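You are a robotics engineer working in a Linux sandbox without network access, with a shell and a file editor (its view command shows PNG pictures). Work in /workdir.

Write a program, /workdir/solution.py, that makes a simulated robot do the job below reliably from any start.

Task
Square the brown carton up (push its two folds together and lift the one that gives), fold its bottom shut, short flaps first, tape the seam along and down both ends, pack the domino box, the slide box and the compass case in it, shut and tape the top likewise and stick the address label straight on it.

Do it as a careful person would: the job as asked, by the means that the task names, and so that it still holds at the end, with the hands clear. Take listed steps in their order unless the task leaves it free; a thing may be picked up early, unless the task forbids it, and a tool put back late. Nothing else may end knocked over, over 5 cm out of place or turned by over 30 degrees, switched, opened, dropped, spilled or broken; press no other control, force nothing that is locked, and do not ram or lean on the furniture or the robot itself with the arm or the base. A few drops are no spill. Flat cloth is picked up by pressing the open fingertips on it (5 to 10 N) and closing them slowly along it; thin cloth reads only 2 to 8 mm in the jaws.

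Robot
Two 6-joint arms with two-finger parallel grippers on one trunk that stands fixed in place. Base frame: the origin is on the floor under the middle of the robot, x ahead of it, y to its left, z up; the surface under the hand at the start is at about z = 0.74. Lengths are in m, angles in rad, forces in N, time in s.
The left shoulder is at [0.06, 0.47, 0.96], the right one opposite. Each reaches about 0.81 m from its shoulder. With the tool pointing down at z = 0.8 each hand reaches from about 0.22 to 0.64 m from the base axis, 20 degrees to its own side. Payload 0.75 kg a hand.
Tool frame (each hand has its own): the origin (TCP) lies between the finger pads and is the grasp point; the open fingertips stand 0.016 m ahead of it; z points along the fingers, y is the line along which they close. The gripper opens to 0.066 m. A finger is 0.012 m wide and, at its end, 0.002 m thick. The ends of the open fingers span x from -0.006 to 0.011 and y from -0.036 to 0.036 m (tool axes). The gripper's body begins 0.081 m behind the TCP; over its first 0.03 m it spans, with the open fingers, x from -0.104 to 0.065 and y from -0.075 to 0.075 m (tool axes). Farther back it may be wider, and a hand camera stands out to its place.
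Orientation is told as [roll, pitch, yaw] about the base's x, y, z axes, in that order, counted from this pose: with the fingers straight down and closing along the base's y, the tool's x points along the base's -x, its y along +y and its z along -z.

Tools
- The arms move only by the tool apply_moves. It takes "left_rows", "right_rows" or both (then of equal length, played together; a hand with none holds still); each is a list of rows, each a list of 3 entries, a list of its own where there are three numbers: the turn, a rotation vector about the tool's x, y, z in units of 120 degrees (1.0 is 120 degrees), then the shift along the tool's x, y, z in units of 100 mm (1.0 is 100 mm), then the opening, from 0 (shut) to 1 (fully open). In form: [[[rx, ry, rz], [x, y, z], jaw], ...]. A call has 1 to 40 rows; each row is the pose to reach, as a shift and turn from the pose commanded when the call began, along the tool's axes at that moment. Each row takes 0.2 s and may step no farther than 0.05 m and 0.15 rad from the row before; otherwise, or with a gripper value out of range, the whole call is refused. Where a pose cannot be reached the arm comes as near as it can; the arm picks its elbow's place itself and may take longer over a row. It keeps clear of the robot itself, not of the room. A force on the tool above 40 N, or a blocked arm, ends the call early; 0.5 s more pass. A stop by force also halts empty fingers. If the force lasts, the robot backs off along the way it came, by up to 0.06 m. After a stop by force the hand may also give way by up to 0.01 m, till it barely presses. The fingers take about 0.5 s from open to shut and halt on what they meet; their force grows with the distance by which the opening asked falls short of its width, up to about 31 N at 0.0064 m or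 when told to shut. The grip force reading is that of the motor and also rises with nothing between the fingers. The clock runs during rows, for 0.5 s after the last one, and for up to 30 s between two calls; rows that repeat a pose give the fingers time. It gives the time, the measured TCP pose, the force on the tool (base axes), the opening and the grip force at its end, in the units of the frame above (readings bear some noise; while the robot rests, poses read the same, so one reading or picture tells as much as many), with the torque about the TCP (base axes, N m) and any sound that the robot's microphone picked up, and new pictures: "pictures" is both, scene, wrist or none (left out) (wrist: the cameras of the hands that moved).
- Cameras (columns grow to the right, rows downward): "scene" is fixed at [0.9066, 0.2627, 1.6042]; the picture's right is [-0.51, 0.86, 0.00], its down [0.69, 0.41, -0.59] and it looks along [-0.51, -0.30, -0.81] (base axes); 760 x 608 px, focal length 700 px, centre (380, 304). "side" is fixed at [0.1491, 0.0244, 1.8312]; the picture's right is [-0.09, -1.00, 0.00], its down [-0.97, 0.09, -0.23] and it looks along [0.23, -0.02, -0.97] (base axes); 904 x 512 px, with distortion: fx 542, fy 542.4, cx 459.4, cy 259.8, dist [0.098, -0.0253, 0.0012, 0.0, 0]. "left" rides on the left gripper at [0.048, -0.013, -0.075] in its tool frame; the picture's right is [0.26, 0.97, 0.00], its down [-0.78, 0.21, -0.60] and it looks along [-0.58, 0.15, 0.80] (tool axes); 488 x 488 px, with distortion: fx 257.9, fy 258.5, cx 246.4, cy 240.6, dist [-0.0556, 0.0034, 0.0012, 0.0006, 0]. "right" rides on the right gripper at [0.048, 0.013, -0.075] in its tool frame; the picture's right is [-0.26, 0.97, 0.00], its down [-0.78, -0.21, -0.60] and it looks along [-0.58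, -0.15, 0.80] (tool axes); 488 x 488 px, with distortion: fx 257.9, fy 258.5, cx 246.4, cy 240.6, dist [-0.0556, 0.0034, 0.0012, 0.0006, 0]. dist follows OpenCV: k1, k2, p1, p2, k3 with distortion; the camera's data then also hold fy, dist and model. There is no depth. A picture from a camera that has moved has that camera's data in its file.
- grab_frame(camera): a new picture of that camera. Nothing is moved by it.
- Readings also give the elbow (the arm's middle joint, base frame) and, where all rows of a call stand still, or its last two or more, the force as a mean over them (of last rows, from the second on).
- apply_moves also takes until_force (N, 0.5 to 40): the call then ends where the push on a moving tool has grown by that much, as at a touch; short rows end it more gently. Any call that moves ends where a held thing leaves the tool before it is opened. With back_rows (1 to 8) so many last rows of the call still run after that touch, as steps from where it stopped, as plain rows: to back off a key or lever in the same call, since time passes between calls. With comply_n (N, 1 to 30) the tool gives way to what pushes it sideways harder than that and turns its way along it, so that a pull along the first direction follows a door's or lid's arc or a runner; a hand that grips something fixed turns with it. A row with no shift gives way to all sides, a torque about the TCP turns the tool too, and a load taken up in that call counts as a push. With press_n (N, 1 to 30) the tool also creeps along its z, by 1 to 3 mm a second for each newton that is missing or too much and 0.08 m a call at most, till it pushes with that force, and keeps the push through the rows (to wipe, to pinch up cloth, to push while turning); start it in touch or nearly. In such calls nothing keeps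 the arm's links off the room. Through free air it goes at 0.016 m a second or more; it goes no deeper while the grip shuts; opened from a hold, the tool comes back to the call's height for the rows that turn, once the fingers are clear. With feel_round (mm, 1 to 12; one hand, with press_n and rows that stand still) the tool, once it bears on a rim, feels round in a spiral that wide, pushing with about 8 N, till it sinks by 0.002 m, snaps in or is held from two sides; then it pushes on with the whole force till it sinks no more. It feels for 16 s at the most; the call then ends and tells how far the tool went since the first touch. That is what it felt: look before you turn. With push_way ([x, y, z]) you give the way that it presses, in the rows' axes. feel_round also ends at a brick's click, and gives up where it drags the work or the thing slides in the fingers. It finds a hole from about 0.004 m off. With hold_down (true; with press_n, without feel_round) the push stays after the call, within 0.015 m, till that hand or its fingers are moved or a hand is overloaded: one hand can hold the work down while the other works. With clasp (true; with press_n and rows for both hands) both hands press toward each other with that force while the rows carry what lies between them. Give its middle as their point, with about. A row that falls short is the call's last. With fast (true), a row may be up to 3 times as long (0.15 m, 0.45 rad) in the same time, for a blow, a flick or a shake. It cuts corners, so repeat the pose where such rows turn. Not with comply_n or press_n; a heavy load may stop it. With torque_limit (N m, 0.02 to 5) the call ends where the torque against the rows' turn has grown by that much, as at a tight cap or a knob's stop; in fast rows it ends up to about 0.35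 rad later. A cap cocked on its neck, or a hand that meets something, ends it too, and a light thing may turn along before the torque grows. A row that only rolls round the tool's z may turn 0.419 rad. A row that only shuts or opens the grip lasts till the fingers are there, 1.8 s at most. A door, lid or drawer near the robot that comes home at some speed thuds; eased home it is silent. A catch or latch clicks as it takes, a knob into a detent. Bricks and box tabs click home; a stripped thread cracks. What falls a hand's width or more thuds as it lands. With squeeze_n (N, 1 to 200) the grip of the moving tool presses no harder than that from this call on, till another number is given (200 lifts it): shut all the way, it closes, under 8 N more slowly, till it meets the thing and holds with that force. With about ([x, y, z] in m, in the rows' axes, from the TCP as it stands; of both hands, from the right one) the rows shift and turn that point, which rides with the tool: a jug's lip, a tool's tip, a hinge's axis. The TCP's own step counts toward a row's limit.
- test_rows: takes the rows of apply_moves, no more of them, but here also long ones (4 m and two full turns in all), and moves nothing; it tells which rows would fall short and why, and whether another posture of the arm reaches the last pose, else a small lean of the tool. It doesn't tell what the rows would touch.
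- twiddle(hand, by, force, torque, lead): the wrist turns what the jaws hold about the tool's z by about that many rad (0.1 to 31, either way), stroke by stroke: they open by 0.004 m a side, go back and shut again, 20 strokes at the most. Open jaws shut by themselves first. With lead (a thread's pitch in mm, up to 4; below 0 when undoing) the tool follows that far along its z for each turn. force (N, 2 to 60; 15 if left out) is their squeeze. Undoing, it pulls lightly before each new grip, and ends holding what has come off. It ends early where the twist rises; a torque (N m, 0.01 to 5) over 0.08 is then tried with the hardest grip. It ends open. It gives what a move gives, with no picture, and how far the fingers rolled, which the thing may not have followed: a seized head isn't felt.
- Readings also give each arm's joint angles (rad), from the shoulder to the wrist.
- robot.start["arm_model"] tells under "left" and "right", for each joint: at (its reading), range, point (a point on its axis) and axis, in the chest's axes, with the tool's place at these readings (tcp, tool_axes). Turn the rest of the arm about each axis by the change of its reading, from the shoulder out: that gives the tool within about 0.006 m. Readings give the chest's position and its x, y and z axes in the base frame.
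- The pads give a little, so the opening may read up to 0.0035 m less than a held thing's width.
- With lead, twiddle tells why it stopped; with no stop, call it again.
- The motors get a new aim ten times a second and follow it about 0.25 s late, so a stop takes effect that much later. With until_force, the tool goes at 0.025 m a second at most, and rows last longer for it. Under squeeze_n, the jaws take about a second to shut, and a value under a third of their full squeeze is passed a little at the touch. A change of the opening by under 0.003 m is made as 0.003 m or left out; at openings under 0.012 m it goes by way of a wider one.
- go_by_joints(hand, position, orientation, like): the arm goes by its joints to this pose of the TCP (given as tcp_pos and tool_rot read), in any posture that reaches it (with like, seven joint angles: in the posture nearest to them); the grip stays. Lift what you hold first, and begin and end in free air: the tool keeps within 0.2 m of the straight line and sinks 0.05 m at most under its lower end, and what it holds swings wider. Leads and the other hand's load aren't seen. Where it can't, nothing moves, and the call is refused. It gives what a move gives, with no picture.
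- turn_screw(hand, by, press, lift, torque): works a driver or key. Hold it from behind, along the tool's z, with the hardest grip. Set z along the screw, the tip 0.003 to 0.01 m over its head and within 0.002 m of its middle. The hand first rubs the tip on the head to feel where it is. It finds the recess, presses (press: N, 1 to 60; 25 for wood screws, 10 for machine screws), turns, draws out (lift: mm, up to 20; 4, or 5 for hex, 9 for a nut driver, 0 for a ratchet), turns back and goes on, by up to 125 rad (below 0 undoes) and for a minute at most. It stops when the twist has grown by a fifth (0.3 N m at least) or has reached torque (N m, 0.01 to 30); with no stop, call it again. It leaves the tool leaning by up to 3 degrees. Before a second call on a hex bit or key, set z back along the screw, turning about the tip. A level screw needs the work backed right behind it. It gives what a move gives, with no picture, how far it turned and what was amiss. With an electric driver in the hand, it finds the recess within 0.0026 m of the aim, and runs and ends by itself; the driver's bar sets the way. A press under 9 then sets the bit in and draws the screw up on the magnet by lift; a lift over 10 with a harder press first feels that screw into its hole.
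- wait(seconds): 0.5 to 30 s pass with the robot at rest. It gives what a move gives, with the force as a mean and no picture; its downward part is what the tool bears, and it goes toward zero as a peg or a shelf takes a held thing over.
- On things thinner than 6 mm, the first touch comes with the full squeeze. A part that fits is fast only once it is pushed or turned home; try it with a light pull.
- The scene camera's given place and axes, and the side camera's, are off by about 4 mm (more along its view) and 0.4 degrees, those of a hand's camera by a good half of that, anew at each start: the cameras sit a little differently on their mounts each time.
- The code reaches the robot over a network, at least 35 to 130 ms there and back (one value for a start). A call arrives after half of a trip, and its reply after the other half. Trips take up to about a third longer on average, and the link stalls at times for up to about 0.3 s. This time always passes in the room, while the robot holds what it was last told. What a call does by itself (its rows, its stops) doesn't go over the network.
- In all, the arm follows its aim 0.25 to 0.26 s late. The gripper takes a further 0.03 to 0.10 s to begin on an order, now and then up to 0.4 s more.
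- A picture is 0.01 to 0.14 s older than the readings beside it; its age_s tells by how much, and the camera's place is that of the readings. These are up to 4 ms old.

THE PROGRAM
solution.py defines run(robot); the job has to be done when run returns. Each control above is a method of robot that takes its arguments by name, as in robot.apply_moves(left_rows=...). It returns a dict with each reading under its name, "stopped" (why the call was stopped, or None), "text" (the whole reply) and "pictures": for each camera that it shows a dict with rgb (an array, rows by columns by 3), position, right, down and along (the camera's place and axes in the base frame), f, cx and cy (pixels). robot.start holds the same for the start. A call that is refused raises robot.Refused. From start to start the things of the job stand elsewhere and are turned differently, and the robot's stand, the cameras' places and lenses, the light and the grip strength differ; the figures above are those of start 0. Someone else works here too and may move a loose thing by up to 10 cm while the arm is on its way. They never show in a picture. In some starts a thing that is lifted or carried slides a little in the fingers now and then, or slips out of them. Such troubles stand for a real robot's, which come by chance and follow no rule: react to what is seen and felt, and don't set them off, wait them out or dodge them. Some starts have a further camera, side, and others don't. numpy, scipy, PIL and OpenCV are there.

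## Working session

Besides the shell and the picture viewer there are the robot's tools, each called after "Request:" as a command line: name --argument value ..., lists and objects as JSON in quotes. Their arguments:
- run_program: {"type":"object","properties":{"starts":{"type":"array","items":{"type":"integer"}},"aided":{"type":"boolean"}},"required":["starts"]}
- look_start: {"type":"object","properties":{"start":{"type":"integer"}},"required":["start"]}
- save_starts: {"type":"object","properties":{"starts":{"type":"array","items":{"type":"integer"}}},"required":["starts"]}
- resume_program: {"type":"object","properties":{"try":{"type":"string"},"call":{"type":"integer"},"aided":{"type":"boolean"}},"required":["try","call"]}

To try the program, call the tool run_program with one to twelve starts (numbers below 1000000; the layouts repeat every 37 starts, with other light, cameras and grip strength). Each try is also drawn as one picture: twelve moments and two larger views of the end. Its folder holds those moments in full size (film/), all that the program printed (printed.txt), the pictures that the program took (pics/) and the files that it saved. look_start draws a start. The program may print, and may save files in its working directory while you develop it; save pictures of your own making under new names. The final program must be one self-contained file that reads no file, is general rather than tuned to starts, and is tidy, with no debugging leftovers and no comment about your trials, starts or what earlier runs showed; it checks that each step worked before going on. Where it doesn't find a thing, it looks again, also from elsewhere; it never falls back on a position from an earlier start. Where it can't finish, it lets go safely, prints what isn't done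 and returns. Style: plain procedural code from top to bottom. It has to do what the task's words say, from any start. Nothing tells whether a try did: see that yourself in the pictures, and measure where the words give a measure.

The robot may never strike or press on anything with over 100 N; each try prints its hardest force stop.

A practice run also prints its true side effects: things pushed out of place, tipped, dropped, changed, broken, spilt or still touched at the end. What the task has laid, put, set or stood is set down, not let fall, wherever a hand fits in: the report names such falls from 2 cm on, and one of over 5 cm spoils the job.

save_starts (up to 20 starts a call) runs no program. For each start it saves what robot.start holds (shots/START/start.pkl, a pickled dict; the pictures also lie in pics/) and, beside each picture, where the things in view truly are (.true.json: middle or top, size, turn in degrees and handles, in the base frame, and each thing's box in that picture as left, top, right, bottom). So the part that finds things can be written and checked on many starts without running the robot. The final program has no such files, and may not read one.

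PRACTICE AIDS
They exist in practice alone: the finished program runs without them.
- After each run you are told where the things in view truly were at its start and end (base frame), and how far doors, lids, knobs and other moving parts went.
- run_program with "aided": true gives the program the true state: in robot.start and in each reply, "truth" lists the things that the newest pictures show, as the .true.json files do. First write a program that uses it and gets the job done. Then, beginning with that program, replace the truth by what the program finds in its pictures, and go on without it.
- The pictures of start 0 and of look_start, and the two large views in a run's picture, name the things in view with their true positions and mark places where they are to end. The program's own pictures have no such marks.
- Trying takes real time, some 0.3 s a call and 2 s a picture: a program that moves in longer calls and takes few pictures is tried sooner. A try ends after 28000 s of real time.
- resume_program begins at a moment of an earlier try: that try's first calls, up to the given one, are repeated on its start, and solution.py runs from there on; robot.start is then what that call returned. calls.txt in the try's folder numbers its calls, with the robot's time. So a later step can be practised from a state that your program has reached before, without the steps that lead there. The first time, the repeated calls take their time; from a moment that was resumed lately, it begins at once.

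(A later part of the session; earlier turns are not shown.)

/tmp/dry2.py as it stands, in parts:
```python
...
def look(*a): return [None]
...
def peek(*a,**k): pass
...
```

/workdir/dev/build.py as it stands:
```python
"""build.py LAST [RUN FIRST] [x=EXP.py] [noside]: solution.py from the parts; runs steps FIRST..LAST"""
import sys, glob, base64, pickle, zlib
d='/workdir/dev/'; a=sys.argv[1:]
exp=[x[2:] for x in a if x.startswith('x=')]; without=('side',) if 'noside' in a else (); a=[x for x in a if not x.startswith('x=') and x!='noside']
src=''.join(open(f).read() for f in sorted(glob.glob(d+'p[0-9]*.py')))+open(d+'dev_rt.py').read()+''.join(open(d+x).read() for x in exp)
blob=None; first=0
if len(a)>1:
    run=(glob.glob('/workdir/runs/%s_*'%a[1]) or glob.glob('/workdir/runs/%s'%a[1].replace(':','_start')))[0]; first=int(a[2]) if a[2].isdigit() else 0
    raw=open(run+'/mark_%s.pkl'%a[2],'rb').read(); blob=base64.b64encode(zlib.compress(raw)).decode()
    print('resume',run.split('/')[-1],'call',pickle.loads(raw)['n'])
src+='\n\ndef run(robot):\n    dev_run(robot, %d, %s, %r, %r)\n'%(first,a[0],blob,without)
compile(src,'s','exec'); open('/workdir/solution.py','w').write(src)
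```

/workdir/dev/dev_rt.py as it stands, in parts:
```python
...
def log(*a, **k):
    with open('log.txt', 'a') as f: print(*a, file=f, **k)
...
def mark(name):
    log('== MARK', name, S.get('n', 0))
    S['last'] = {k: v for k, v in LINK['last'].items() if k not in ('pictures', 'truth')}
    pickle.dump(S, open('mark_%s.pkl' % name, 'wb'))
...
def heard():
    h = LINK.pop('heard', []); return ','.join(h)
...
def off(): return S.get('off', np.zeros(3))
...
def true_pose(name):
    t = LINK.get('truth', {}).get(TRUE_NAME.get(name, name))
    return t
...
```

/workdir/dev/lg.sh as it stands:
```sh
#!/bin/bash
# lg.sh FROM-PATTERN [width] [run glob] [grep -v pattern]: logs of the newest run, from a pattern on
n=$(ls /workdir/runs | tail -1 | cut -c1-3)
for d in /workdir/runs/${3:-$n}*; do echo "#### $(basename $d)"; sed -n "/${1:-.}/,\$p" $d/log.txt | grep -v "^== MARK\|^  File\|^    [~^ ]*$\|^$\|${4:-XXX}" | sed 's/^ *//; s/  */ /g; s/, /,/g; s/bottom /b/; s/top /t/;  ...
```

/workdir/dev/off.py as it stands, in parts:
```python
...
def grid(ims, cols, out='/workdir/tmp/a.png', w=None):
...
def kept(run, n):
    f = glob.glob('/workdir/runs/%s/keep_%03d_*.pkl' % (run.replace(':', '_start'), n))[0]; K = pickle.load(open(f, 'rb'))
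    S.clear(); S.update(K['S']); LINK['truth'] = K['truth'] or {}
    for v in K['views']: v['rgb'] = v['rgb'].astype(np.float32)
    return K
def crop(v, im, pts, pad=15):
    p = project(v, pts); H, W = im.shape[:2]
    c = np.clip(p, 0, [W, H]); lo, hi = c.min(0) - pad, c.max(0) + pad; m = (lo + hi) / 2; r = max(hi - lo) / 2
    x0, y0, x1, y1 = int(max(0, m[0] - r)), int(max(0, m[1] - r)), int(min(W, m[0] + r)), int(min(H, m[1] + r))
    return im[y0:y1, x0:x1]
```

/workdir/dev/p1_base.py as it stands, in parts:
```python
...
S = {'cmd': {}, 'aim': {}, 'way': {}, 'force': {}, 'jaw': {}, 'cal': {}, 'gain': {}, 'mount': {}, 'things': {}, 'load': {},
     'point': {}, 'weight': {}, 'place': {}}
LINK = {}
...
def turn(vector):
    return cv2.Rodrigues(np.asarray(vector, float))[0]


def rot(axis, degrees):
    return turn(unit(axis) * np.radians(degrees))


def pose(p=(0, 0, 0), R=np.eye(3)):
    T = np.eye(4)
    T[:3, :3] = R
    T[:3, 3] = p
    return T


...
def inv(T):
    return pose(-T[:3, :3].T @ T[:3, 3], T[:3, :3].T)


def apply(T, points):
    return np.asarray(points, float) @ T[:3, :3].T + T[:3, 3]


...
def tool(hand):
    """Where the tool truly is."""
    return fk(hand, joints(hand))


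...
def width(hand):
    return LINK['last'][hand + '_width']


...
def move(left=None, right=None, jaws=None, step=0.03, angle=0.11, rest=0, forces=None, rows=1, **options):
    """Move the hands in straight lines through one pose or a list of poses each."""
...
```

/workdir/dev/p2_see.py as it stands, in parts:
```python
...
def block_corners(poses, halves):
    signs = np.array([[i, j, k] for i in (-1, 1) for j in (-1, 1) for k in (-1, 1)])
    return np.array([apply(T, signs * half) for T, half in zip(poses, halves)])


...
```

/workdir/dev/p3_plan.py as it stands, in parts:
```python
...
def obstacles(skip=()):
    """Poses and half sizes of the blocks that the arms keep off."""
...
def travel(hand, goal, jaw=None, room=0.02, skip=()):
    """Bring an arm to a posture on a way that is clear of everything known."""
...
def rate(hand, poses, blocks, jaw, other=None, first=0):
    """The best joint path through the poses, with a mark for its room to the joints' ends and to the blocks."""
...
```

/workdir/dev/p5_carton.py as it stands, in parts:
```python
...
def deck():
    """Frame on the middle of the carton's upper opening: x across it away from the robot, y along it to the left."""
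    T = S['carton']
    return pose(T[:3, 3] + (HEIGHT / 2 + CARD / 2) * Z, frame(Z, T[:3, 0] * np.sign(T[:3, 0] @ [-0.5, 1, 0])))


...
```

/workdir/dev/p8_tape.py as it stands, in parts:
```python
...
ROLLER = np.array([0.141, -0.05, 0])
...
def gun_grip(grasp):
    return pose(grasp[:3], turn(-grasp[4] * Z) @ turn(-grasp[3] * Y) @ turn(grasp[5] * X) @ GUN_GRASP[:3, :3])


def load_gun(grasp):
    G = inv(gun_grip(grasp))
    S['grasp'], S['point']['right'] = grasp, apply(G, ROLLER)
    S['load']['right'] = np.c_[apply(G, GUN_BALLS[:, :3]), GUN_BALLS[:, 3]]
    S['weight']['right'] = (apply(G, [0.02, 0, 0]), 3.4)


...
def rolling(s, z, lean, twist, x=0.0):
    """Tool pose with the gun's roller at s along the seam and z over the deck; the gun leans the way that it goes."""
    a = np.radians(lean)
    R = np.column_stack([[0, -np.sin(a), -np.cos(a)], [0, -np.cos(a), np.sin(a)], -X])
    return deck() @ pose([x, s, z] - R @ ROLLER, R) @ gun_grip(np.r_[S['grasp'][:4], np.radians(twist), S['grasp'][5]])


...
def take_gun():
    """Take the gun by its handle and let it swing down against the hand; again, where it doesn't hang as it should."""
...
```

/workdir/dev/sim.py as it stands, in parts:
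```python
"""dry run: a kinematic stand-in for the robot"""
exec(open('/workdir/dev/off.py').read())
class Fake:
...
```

```bash
cd /workdir/dev; for r in 037 038 039 048 051 052 053 054; do echo "## $r"; cat ../runs/${r}_start9/log.txt ../runs/${r}_start9/printed.txt 2>/dev/null | grep -i "roller\|snap\|rip\b" | sed 's/roller kin \[[^]]*\]//; s/  */ /g; s/\. / /g; s/\.\]/]/g; s/twist/tw/; s/pitch/p/; s/lean/L/; s/push/F/; s/true//' | cut -c1-75 | tail -22 | paste -sd'|' | cut -c1-1300; done
```

```text
## 037
 gun: centre [ 0 3 -1] handle [-91 -22 3] roller(kin) [ -1 -115 -46]| gun: centre [ 1 4 -3] handle [-91 -22 4] roller(kin) [ -2 -117 20]| gun: centre [-0 5 -0] handle [-92 -22 3] roller(kin) [ 15 -107 16]| gun: centre [-0 4 -1] handle [-93 -22 3] roller(kin) [ -5 -113 -19]|#263 t=628 | r [ 0.364 -0.145 1.077] e[ 12 -15 -19] r[-12.5 -0.7 2.9] F[ -1| gun: centre [-5 16 1] handle [-90 -25 2] roller(kin) [ 11 -75 -30]|#266 t=630 | r [ 0.356 -0.134 1.136] e[ 3 -4 0] r[ 0.4 0.4 -1.1] F[-2 2 -5]| gun: centre [ 7 -7 8] handle [-86 -22 11] roller(kin) [ 5 -23 51]
## 038
  [ 5 -147 -51] tw 0.0 p 2.7 L -0 F [-1.4 -1.2 7.8]|  [ 6 -126 -54] tw 4.7 p 2.5 L 3 F [-1.7 2.2 5.3]|#257 t=619 | r [ 0.353 -0.143 1.105] e[ 1 1 -4] r[ 2.2 0.2 -1.8] F[ 1 -3 -8|  [ 9 -125 -15] tw 5.0 p 3.0 L 3 F [-2.3 1.5 4.5]|  [ 8 -115 28] tw 2.1 p 3.6 L 0 F [-0.9 -1.1 6 ]|  [ 3 -49 30] tw 2.6 p 3.8 L -8 F [-1 -1.3 4.4]|#263 t=626 | r [ 0.347 -0.115 1.121] e[-6 6 0] r[ 3.8 0.8 -1.1] F[1 3 5] w2|  [ 4 -43 13] tw 1.5 p 3.9 L -12 F [ 0.4 0.5 -3.9]|#265 t=629 | r [ 0.351 -0.056 1.117] e[-4 6 -4] r[ 4 1.1 -1.5] F[-1 -5 1] w|  [-3 24 13] tw -0.6 p 1.6 L -15 F [-1.7 -1.1 -1 ]|#268 t=631 | l [0.356 0.206 0.979] e[1 0 0] r[ 0.3 -0.2 0.1] F[ 4 -2 -1] w6|#270 t=635 | r [0.352 0.018 1.109] e[-7 7 -5] r[ 2.8 1 -0.9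] F[-2 -6 2] w21|  [ -7 114 12] tw -1.7 p 1.3 L -19 F [-0.1 0.9 -5.4]
## 039
  [ 2 78 30] tw -1.4 p 1.9 L -16 F [-0.1 -1 1.9]|  [ 2 78 52] tw -1.4 p 1.8 L -16 F [ 0.2 -0.3 0.5]|  [ 2 68 65] tw -1.4 p 2.1 L -16 F [-1.2 -2.6 6.2]|#280 t=643 | r [ 0.357 -0.016 1.198] e[ 1 2 -6] r[-0.3 0.6 0.2] F[ 1 1 -6] |  [ 3 49 96] tw -1.2 p 2.2 L -16 F [-1.6 -3 7 ]|  [ 3 8 138] tw -0.9 p 2.1 L -16 F [-0.5 -1.3 2.7]|  [ 36 -79 26] tw -0.6 p 0.1 L -1 F [-0.4 -0.4 3.9]|  [ 34 -50 31] tw -1.3 p -0.6 L -2 F [-0.6 -0.5 4.8]|  [ 34 -12 32] tw -1.3 p -0.7 L -2 F [-0.6 -0.4 4.1]
## 048
  [ -6 -123 -60] tw 5.0 p 0.8 L 5 F [ 3 2.9 -3.2]|  [ -10 -125 -20] tw 6.0 p 0.2 L 8 F [ 3.4 2.6 -1.8]|  [ -6 -121 -7] tw 5.1 p -0.0 L 27 F [2.6 2 1.2]|#308 t=698 | r [ 0.37 -0.02 1.08] e[11 -6 1] r[-2.2 -1.6 0.4] F[ 4 2 -3] w2|  [ -4 -119 6] tw 5.7 p 0.1 L 48 F [-0.5 3.4 1.1]|#310 t=702 | r [0.294 0.013 1.084] e[4 0 7] r[-2.1 -2.7 2 ] F[ 0 -4 1] w22.|  [ 2 -41 13] tw 6.2 p -0.5 L 49 F [-1.2 1.2 -3.2]|  [ 4 -39 13] tw 6.1 p 0.0 L 49 F [-0.5 0.8 -3.3]|#323 t=717 | r [0.14 0.074 1.034] e[1 0 3] r[-2.1 -1.2 0.9] F[ 1 -6 -1] w22|  [ 1 82 14] tw 6.2 p 0.2 L 68 F [ 1.2 0.4 -1.7]|  [ 1 113 14] tw 4.9 p 0.3 L 68 F [-0.1 0.5 -0.4]|#327 t=720 | r [0.102 0.089 1.029] e[-3 1 0] r[-0.5 0.1 0.4] F[ 1 -4 -4] w2|  [ -1 131 -7] tw 0.9 p -0.2 L 63 F [ 0.9 -0.3 -0.5]|  [ -6 129 -36] tw -4.9 p -1.8 L 55 F [ 5.2 -3.6 -0.8]|  [ -7 129 -62] tw -5.3 p -2.2 L 55 F [ 4.5 -3.3 -0.6]|  [-11 130 -62] tw -5.6 p -2.3 L 46 F [ 2.9 -1.3 -0.2]|#337 t=730 | r [0.165 0.064 1.036] e[-4 2 -5] r[-0.2 0.5 0.2] F[-1 5 -4] w2|  [-11 132 -58] tw -5.6 p -2.8 L 38 F [ 1 -0.9 -0.4]|  [ -8 134 -53] tw -5.3 p -2.6 L 30 F [ 1.8 -1.5 -2 ]|  [-10 179 -51] tw -5.5 p -2.3 L 30 F [1.7 0.4 0.9]|  [-10 187 35] tw -4.8 p -2.1 L 40 F [2.4 0.5 1.9]
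## 051
  [-61 129 -64] tw -5.4 p -2.8 L 68 F [ 2.6 -7.9 -1.7]|  [-15 127 -63] tw -5.4 p -3.3 L 58 F [ 4.6 -6.4 -1.5]| axis yaw 0.7 roll 1.9 c [ 0.8 5.8 -2.2] HEARD rip|snap|  [ 36 125 -68] tw -5.6 p -3.1 L 67 F [ 4.5 -3.6 -0.5]
## 052
  [ -4 -123 -62] tw 7.3 p 0.4 L 1 F [ 5.3 5.6 -4.3]|  [ -1 -118 -8] tw 7.2 p 0.2 L 3 F [ 5.2 4.7 -4.7]| rip, rip|  [ -2 -117 -7] tw 7.2 p 0.3 L 12 F [ 5.7 4.2 -7.7]|  [ -6 -120 -7] tw 7.9 p -0.0 L 25 F [3 4.6 2.6]|  [ -9 -122 -11] tw 7.8 p 0.1 L 35 F [2 4.8 3.9]|  [ -11 -122 -9] tw 7.1 p 0.2 L 41 F [-0.9 5.3 4.8]|  [ -20 -101 20] tw 8.6 p 0.5 L 52 F [-3.9 16 7.4]|  [-82 -34 6] tw 3.9 p -18.8 L 42 F [0.8 7.2 4.2]|  [-92 28 38] tw 12.4 p -19.5 L 62 F [-9.4 18.7 7.4]|  [-90 37 45] tw 12.6 p -19.8 L 64 F [-9.9 18 7.4]|  [-83 121 9] tw -2.7 p -19.5 L 55 F [-7.8 6.2 4 ]| snap|  [-76 107 8] tw -2.5 p -19.5 L 66 F [-9.5 7.3 3 ]|  [-84 60 26] tw -2.3 p -20.1 L 72 F [-11.3 8.5 3.2]|  [-85 55 -14] tw -2.3 p -19.6 L 72 F [-11.1 9 2.8]|  [-82 67 -25] tw -2.3 p -20.0 L 61 F [-12.3 8.5 3.9]|  [-79 62 -24] tw -2.1 p -19.2 L 53 F [-9.9 8.1 4.8]|  [-77 61 -26] tw -2.3 p -18.9 L 45 F [-8.4 7.3 5.4]|  [-79 109 -37] tw -1.5 p -18.2 L 43 F [-6.2 7.3 6.4]|  [-78 21 106] tw -2.3 p -18.6 L 51 F [-1.7 6 2.7]
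## 053
  [ 14 -66 13] tw 5.3 p -0.9 L 15 F [ 0.8 0.1 -5 ]| rip|  [ 12 -71 13] tw 4.6 p -0.9 L 30 F [-1.6 0.5 -3.5]| rip|  [ 10 -72 13] tw 5.0 p -0.1 L 34 F [-1.4 0.3 -6.7]|  [ 8 -69 13] tw 4.7 p 0.4 L 35 F [-3 1.7 -6.7]|  [ 5 -30 13] tw 7.0 p 0.4 L 43 F [-1.3 2.1 -7.3]| rip, rip|  [ 6 -30 14] tw 7.1 p 0.5 L 43 F [-1.5 1.5 -8.5]|  [ 2 107 12] tw 7.1 p -0.0 L 51 F [-2 1.8 -7 ]| rip, rip, rip, rip|  [ 3 114 12] tw 7.0 p 0.2 L 51 F [-2 0.8 -4.6]|  [ -4 137 7] tw -0.4 p -0.7 L 54 F [2.9 0.5 1.3]|  [ 1 126 5] tw -0.3 p -0.7 L 64 F [4.5 0.4 1.1]|  [ -2 126 4] tw -4.9 p -1.7 L 63 F [ 2.8 -8.9 -3.2]|  [ -1 124 6] tw 0.9 p -4.6 L 73 F [ 0.7 -12.2 -8.9]|  [ -2 125 5] tw 2.0 p -5.4 L 63 F [ 2.2 -11 -11.8]|  [ -3 126 4] tw 1.7 p -6.2 L 55 F [ 1.7 -12 -15.1]|  [-26 125 -26] tw -5.4 p -10.3 L 38 F [ 2.4 -5.4 -7.4]| snap|  [-28 141 -39] tw -0.9 p -8.5 L 41 F [ 0.4 0.2 -0.2]|  [-27 42 98] tw -1.0 p -7.7 L 50 F [ 1.3 -0.1 0.2]
## 054
 rip|  [ 9 -76 13] tw 6.3 p 0.6 L 37 F [-1.5 0.7 -8.1]| rip|  [ 2 -31 12] tw 6.7 p 0.0 L 43 F [-1.6 2.2 -7.4]| rip|  [ 2 -31 13] tw 7.4 p 0.1 L 44 F [-2.2 1.9 -8.2]|  [ 3 106 13] tw 7.3 p -0.2 L 51 F [-1.8 1.6 -7.4]| rip, rip, rip, rip|  [ 3 113 12] tw 7.3 p 0.2 L 52 F [-3.2 0.7 -4.7]|  [ -5 137 3] tw -0.8 p -0.6 L 54 F [1.7 0.4 1.1]|  [ 0 138 -20] tw -1.3 p -0.2 L 61 F [4 0.1 0.5]|  [ -3 130 -23] tw -0.9 p -1.0 L 62 F [ 5.8 -1.1 -0.1]|  [ -9 130 -26] tw -6.4 p -2.9 L 59 F [ 4.4 -7.5 0.5]| rip|  [-13 130 -53] tw -6.6 p -4.1 L 59 F [ 4.1 -7.9 -1.2]| rip|  [-14 131 -57] tw -7.0 p -4.7 L 49 F [ 1.8 -4.7 -1.3]|  [-13 131 -58] tw -7.1 p -4.5 L 43 F [ 1.9 -4.4 -1.3]|  [-15 133 -56] tw -7.0 p -4.5 L 38 F [ 4.2 -5.1 -3 ]| snap|  [-14 150 -56] tw -5.6 p -3.0 L 36 F [ 1.2 0.1 -0.3]|  [-12 50 86] tw -5.6 p -3.3 L 45 F [ 2.2 -0.2 -0 ]
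```

```bash
cd /workdir/dev; cat > /tmp/t2.py <<'E'
exec(open('/workdir/dev/off.py').read())
run=sys.argv[1]; ims=[]
for f in sorted(glob.glob('/workdir/runs/%s/keep_*_tape.pkl'%run.replace(':','_start'))):
    K=kept(run,int(f.split('_')[-2]))
    for v in K['views']: ims.append(crop(v,np.clip(v['rgb'],0,255),block_corners(*S['things']['carton']).reshape(-1,3)))
grid(ims,4,w=int(sys.argv[2]) if len(sys.argv)>2 else 380)
E
python3 /tmp/t2.py 069:2
```

```text
(no output)
```

View /workdir/tmp/a.png

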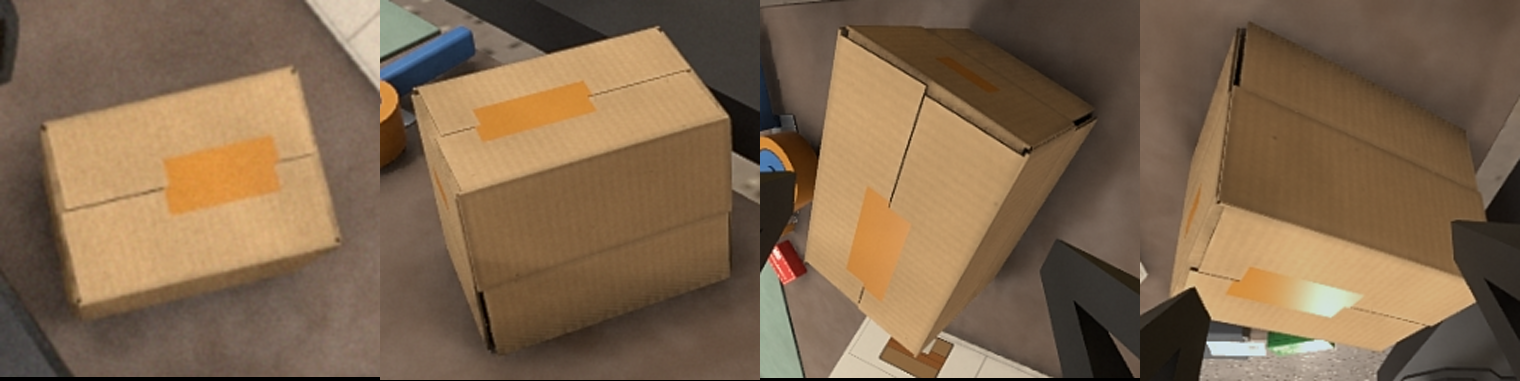

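```bash
cd /workdir/dev; cat > x40.py <<'E'

def gun_truth(what):
    look('scene'); t = true_pose('tape gun'); T = tool('right') @ inv(gun_grip(S['grasp'])); D = inv(deck())
    c, h = apply(inv(T), t['centre'] + off()), apply(inv(T), t['handles'][0] + off())
    v = c - h; yaw = np.arctan2(v[1], v[0]) - np.arctan2(0.017, 0.093); pit = np.arctan2(-v[2], np.hypot(v[0], v[1]))
    W = D @ T @ pose(c, turn([0, 0, yaw]) @ turn([0, pit, 0]))
    log('  ', what, np.round(apply(W, ROLLER) * 1000).astype(int), 'tw %.1f p %.1f' % (np.degrees(yaw + S['grasp'][4]), np.degrees(pit)), 'tilt', t['tilt'], 'F', np.round(D[:3, :3] @ LINK['last']['right_wrist_force']).astype(int), 'w%.1f' % (1000 * width('right')), heard())
def experiment(robot):
    take_gun(); g = S['grasp'].copy(); g[4:] = 0; load_gun(g)
    def at(s, z, lean, tw, tilt=0, yaw=0, x=0):
        P = deck() @ pose([x, s, z])
        return P @ pose(R=rot(Y, tilt) @ rot(Z, yaw)) @ inv(P) @ rolling(s, z, lean, tw, x)
    q = rate('right', [at(-0.09, 0.05, 45, 0), at(0.09, 0.05, 45, 0)], obstacles(['carton']), None)[1]
    travel('right', q[0], None, 0.012); mark('gun')
    for lean, F, tw, tilt, yaw in ((45, 1, 2, 0, 0), (45, 2.5, 4, 0, 0), (45, 4, 5, 0, 0), (25, 5, 3, 0, 0), (25, 5, 3, 3, 0), (25, 5, 3, -3, 0), (25, 5, 3, 0, 8), (25, 5, 3, 0, -8), (55, 4, 5, 0, 0)):
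        log('lean', lean, 'F', F, 'tilt', tilt, 'yaw', yaw, heard())
        z = 0.0125 + 0.024 * np.sin(np.radians(abs(tilt)))
        move(right=at(-0.09, 0.04, lean, 0, tilt, yaw)); move(right=at(-0.09, z, lean, tw, tilt, yaw), forces={'right': -F * Z}, step=0.005)
        for s in (-0.03, 0.03, 0.09):
            move(right=at(s, z, lean, tw, tilt, yaw), step=0.006); gun_truth(s)
        move(right=at(0.09, 0.03, lean, -2, tilt, yaw), forces={'right': 0 * Z}, step=0.005); a = heard()
        for h in (0.05, 0.07, 0.1): move(right=at(0.09, h, lean, -2, tilt, yaw), step=0.005); a += '|' + heard()
        log('   up', a)
    peek()
E
python3 build.py 7 069:2 8 x=x40.py
```

```text
resume 069_start2 call 467
```

Request:
resume_program --try "069_start2" --call 467 --aided true

```text
start 2: the program ran to its end; ended at 869 s after 121 calls; force stops 0; side effects: lot gun is still touched; picture: runs/070_start2/film.png
truly, at the start (base frame, m): brown carton middle [0.353, 0.15, 0.742], turned -88.0 degrees; domino box middle [0.363, 0.446, 0.758], turned 27.0 degrees; brown carton inside top [0.311, 0.148, 0.818], turned -88.0 degrees; slide box middle [0.329, 0.318, 0.758], turned -177.0 degrees; compass case middle [0.358, -0.398, 0.755], turned -28.0 degrees; address label middle [0.476, 0.358, 0.815], turned -90.0 degrees; brown carton back bottom flap middle [0.274, -0.004, 0.751], turned to 0.0 degrees (shut 90.0, open 0.0); brown carton back wall middle [0.36, 0.0, 0.751], turned to 178.0 degrees (shut 90.0, open 0.0); label feeder middle [0.511, 0.357, 0.777], turned -90.0 degrees; brown carton back top flap middle [0.446, 0.004, 0.751], turned to 0.0 degrees (shut 90.0, open 0.0); brown carton front bottom flap middle [0.267,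 0.146, 0.742], turned to 0.0 degrees (shut 90.0, open 0.0); brown carton left bottom flap middle [0.269, 0.181, 0.748], turned to 0.0 degrees (shut 90.0, open 0.0); brown carton left wall middle [0.352, 0.185, 0.748], turned to 2.0 degrees (shut 90.0, open 0.0); brown carton left top flap middle [0.434, 0.189, 0.748], turned to 0.0 degrees (shut 90.0, open 0.0); brown carton front top flap middle [0.44, 0.154, 0.742], turned to 0.0 degrees (shut 90.0, open 0.0); blue tape gun middle [0.404, -0.254, 0.769], turned 10.0 degrees
truly, at the end (base frame, m): brown carton middle [0.319, -0.099, 0.864], turned -21.0 degrees; domino box middle [0.363, 0.446, 0.758], turned 27.0 degrees; brown carton inside top [0.346, -0.027, 0.906], turned -21.0 degrees; slide box middle [0.329, 0.318, 0.758], turned -177.0 degrees; compass case middle [0.586, -0.392, 0.755], turned -147.0 degrees; address label middle [0.476, 0.358, 0.815], turned -90.0 degrees; blue tape gun middle [0.196, 0.052, 1.131], turned -17.0 degrees; brown carton left bottom flap middle [0.279, -0.003, 0.908], turned to 90.0 degrees (shut 90.0, open 0.0); brown carton back bottom flap middle [0.364, 0.007, 0.912], turned to 90.3 degrees (shut 90.0, open 0.0); brown carton left wall middle [0.244, 0.012, 0.864], turned to 88.0 degrees (shut 90.0, open 0.0); brown carton back wall middle [0.378, 0.043, 0.864], turned to 92.0 degrees (shut 90.0, open 0.0); brown carton front bottom flap middle [0.332, -0.063, 0.917], turned to 81.9 degrees (shut 90.0, open 0.0); brown carton right bottom flap middle [0.417, -0.053, 0.908], turned to 90.0 degrees (shut 90.0, open 0.0); brown carton left top flap middle [0.244, 0.012, 0.782], turned to 0.0 degrees (shut 90.0, open 0.0); brown carton back top flap middle [0.378, 0.043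, 0.778], turned to -0.4 degrees (shut 90.0, open 0.0); brown carton right wall middle [0.453, -0.068, 0.864], turned to 88.0 degrees (shut 90.0, open 0.0)
truly, parts that move: brown carton back bottom flap turns from 90 (shut) to 0 (open) degrees: 0 at the start, 0 to 90.3 on the way, 90.3 at the end; brown carton back wall turns from 90 (shut) to 0 (open) degrees: 178 at the start, 91.8 to 178 on the way, 92 at the end; brown carton back top flap turns from 90 (shut) to 0 (open) degrees: 0 at the start, -9.1 to 0.1 on the way, -0.4 at the end; brown carton front bottom flap turns from 90 (shut) to 0 (open) degrees: 0 at the start, 0 to 90.3 on the way, 81.9 at the end; brown carton left bottom flap turns from 90 (shut) to 0 (open) degrees: 0 at the start, 0 to 90 on the way, 90 at the end; brown carton left wall turns from 90 (shut) to 0 (open) degrees: 2 at the start, 2 to 88.2 on the way, 88 at the end; brown carton left top flap turns from 90 (shut) to 0 (open) degrees: 0 at the start, 0 to 0 on the way, 0 at the end; brown carton front top flap turns from 90 (shut) to 0 (open) degrees: 0 at the start, -0.1 to 8.2 on the way, -0.1 at the end
```

```bash
cd /workdir/dev; ./lg.sh . 160 "" "THING\|flap [0-9]" | head -60
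```

```text
#### 070_start2
GUN [-65 -17 -13] [46. -.5 -1. ] at [-253 -309 -85] true [-253 -309 -86] lean 40 F [ 0 -1 -6] w21.6 52/89 81/132 116/147 
seam .4343222224404634
lean 45 F 1 T0 y0 
-.03 [ 3 -45 27] tw 3.0 p .8 T89 F [-3 -2 0] w21.8 
.03 [ 4 16 26] tw 2.7 p .8 T88 F [-4 -2 0] w21.8 
.09 [ 4 75 27] tw 3.1 p 1.0 T89 F [-3 -3 0] w21.8 
up |||
lean 45 F 2.5 T0 y0 
-.03 [ 4 -39 23] tw 3.8 p 1.1 T89 F [-3 -2 1] w22.1 
.03 [ 3 18 22] tw 4.2 p .6 T89 F [-3 -3 2] w22.1 
.09 [ 2 77 22] tw 4.4 p .8 T89 F [-2 -2 2] w22.1 
up |||
lean 45 F 4 T0 y0 
-.03 [ 4 -39 21] tw 6.3 p .8 T88 F [-3 -3 1] w23.0 
.03 [ 3 16 23] tw 7.4 p .4 T88 F [-2 -2 1] w23.0 
.09 [ 2 77 22] tw 7.1 p .5 T89 F [-3 -3 1] w23.3 
up |||
lean 25 F 5 T0 y0 
-.03 [ 17 -25 14] tw .3 p 4.1 T95 F [ 6 -1 3] w21.6 
.03 [16 33 14] tw .3 p 4.0 T94 F [-4 -1 5] w21.6 
.09 [16 81 14] tw .9 p 4.2 T94 F [-3 -4 4] w21.6 
up |||
lean 25 F 5 T3 y0 
-.03 [ 15 -32 12] tw .9 p 4.2 T91 F [6 0 4] w21.6 
.03 [13 27 13] tw 1.2 p 3.5 T90 F [-5 -1 3] w21.6 
.09 [15 84 13] tw 1.6 p 4.3 T90 F [-2 -2 3] w21.6 
up |||
lean 25 F 5 T-3 y0 
-.03 [ 13 -32 14] tw 1.1 p 4.1 T96 F [ 6 -1 4] w21.6 
.03 [13 24 15] tw 1.6 p 3.6 T96 F [-4 -2 3] w21.6 
.09 [10 79 14] tw 2.1 p 2.7 T95 F [-3 -3 2] w21.8 
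up |||
lean 25 F 5 T0 y8 
-.03 [ 9 -30 14] tw .8 p 2.7 T93 F [ 5 -1 4] w21.6 
.03 [11 27 14] tw 1.8 p 2.6 T92 F [3 0 4] w21.6 
.09 [10 79 13] tw 2.8 p 2.5 T91 F [-3 -2 3] w21.8 
up |||
lean 25 F 5 T0 y-8 
-.03 [ 11 -35 14] tw 1.3 p 3.1 T93 F [ 5 -1 4] w21.6 
.03 [10 21 13] tw 1.8 p 2.8 T92 F [-2 -2 4] w21.6 
.09 [ 9 76 13] tw 2.4 p 3.1 T92 F [-2 -3 3] w21.8 
up |||
lean 55 F 4 T0 y0 
-.03 [ 12 -37 13] tw 5.6 p 4.1 T91 F [-4 -3 1] w22.8 
.03 [10 21 13] tw 5.9 p 3.4 T91 F [-3 -3 1] w22.8 
.09 [10 81 13] tw 6.2 p 3.7 T91 F [-4 -3 0] w22.8 
up |||
C [.319,-.099,.864] y-21.0 T90 c88 88 b82,90,90,90 t?,?,-0,0
```

```bash
cd /workdir; ls; ls dev; wc -l dev/p*.py; ls runs | tail -5; ls runs/070_start2 runs/070_start2/pics | head -80
```

```text
dev
pics
runs
shots
solution.py
start0
tmp
build.py
calres.pkl
dev_rt.py
dry.py
go.sh
h1.py
lg.sh
mont.py
off.py
old
p1_base.py
p2_see.py
p2t_things.py
p3_plan.py
p4_start.py
p5_carton.py
p6_room.py
p7_fold.py
p8_tape.py
p9_job.py
pm.sh
sim.py
x40.py
  322 dev/p1_base.py
  375 dev/p2_see.py
  121 dev/p2t_things.py
  152 dev/p3_plan.py
  144 dev/p4_start.py
  131 dev/p5_carton.py
  200 dev/p6_room.py
  310 dev/p7_fold.py
  249 dev/p8_tape.py
  115 dev/p9_job.py
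 2119 total
066_start9
067_start2
068_start2
069_start2
070_start2
runs/070_start2:
calls.txt
film
film.png
keep_478_gun.pkl
log.txt
mark_gun.pkl
pics
printed.txt
solution.py

runs/070_start2/pics:
518_right.json
518_right.png
520_side.json
520_side.png
521_scene.json
521_scene.png
522_right.json
522_right.png
527_side.json
527_side.png
528_scene.json
528_scene.png
529_right.json
529_right.png
534_scene.json
534_scene.png
536_scene.json
536_scene.png
538_scene.json
538_scene.png
546_scene.json
546_scene.png
548_scene.json
548_scene.png
550_scene.json
550_scene.png
558_scene.json
558_scene.png
560_scene.json
560_scene.png
562_scene.json
562_scene.png
570_scene.json
570_scene.png
572_scene.json
572_scene.png
574_scene.json
574_scene.png
582_scene.json
582_scene.png
584_scene.json
584_scene.png
586_scene.json
586_scene.png
594_scene.json
594_scene.png
596_scene.json
596_scene.png
598_scene.json
598_scene.png
606_scene.json
606_scene.png
608_scene.json
608_scene.png
610_scene.json
610_scene.png
618_scene.json
618_scene.png
620_scene.json
620_scene.png
622_scene.json
622_scene.png
630_scene.json
630_scene.png
632_scene.json
632_scene.png
634_scene.json
634_scene.png
```

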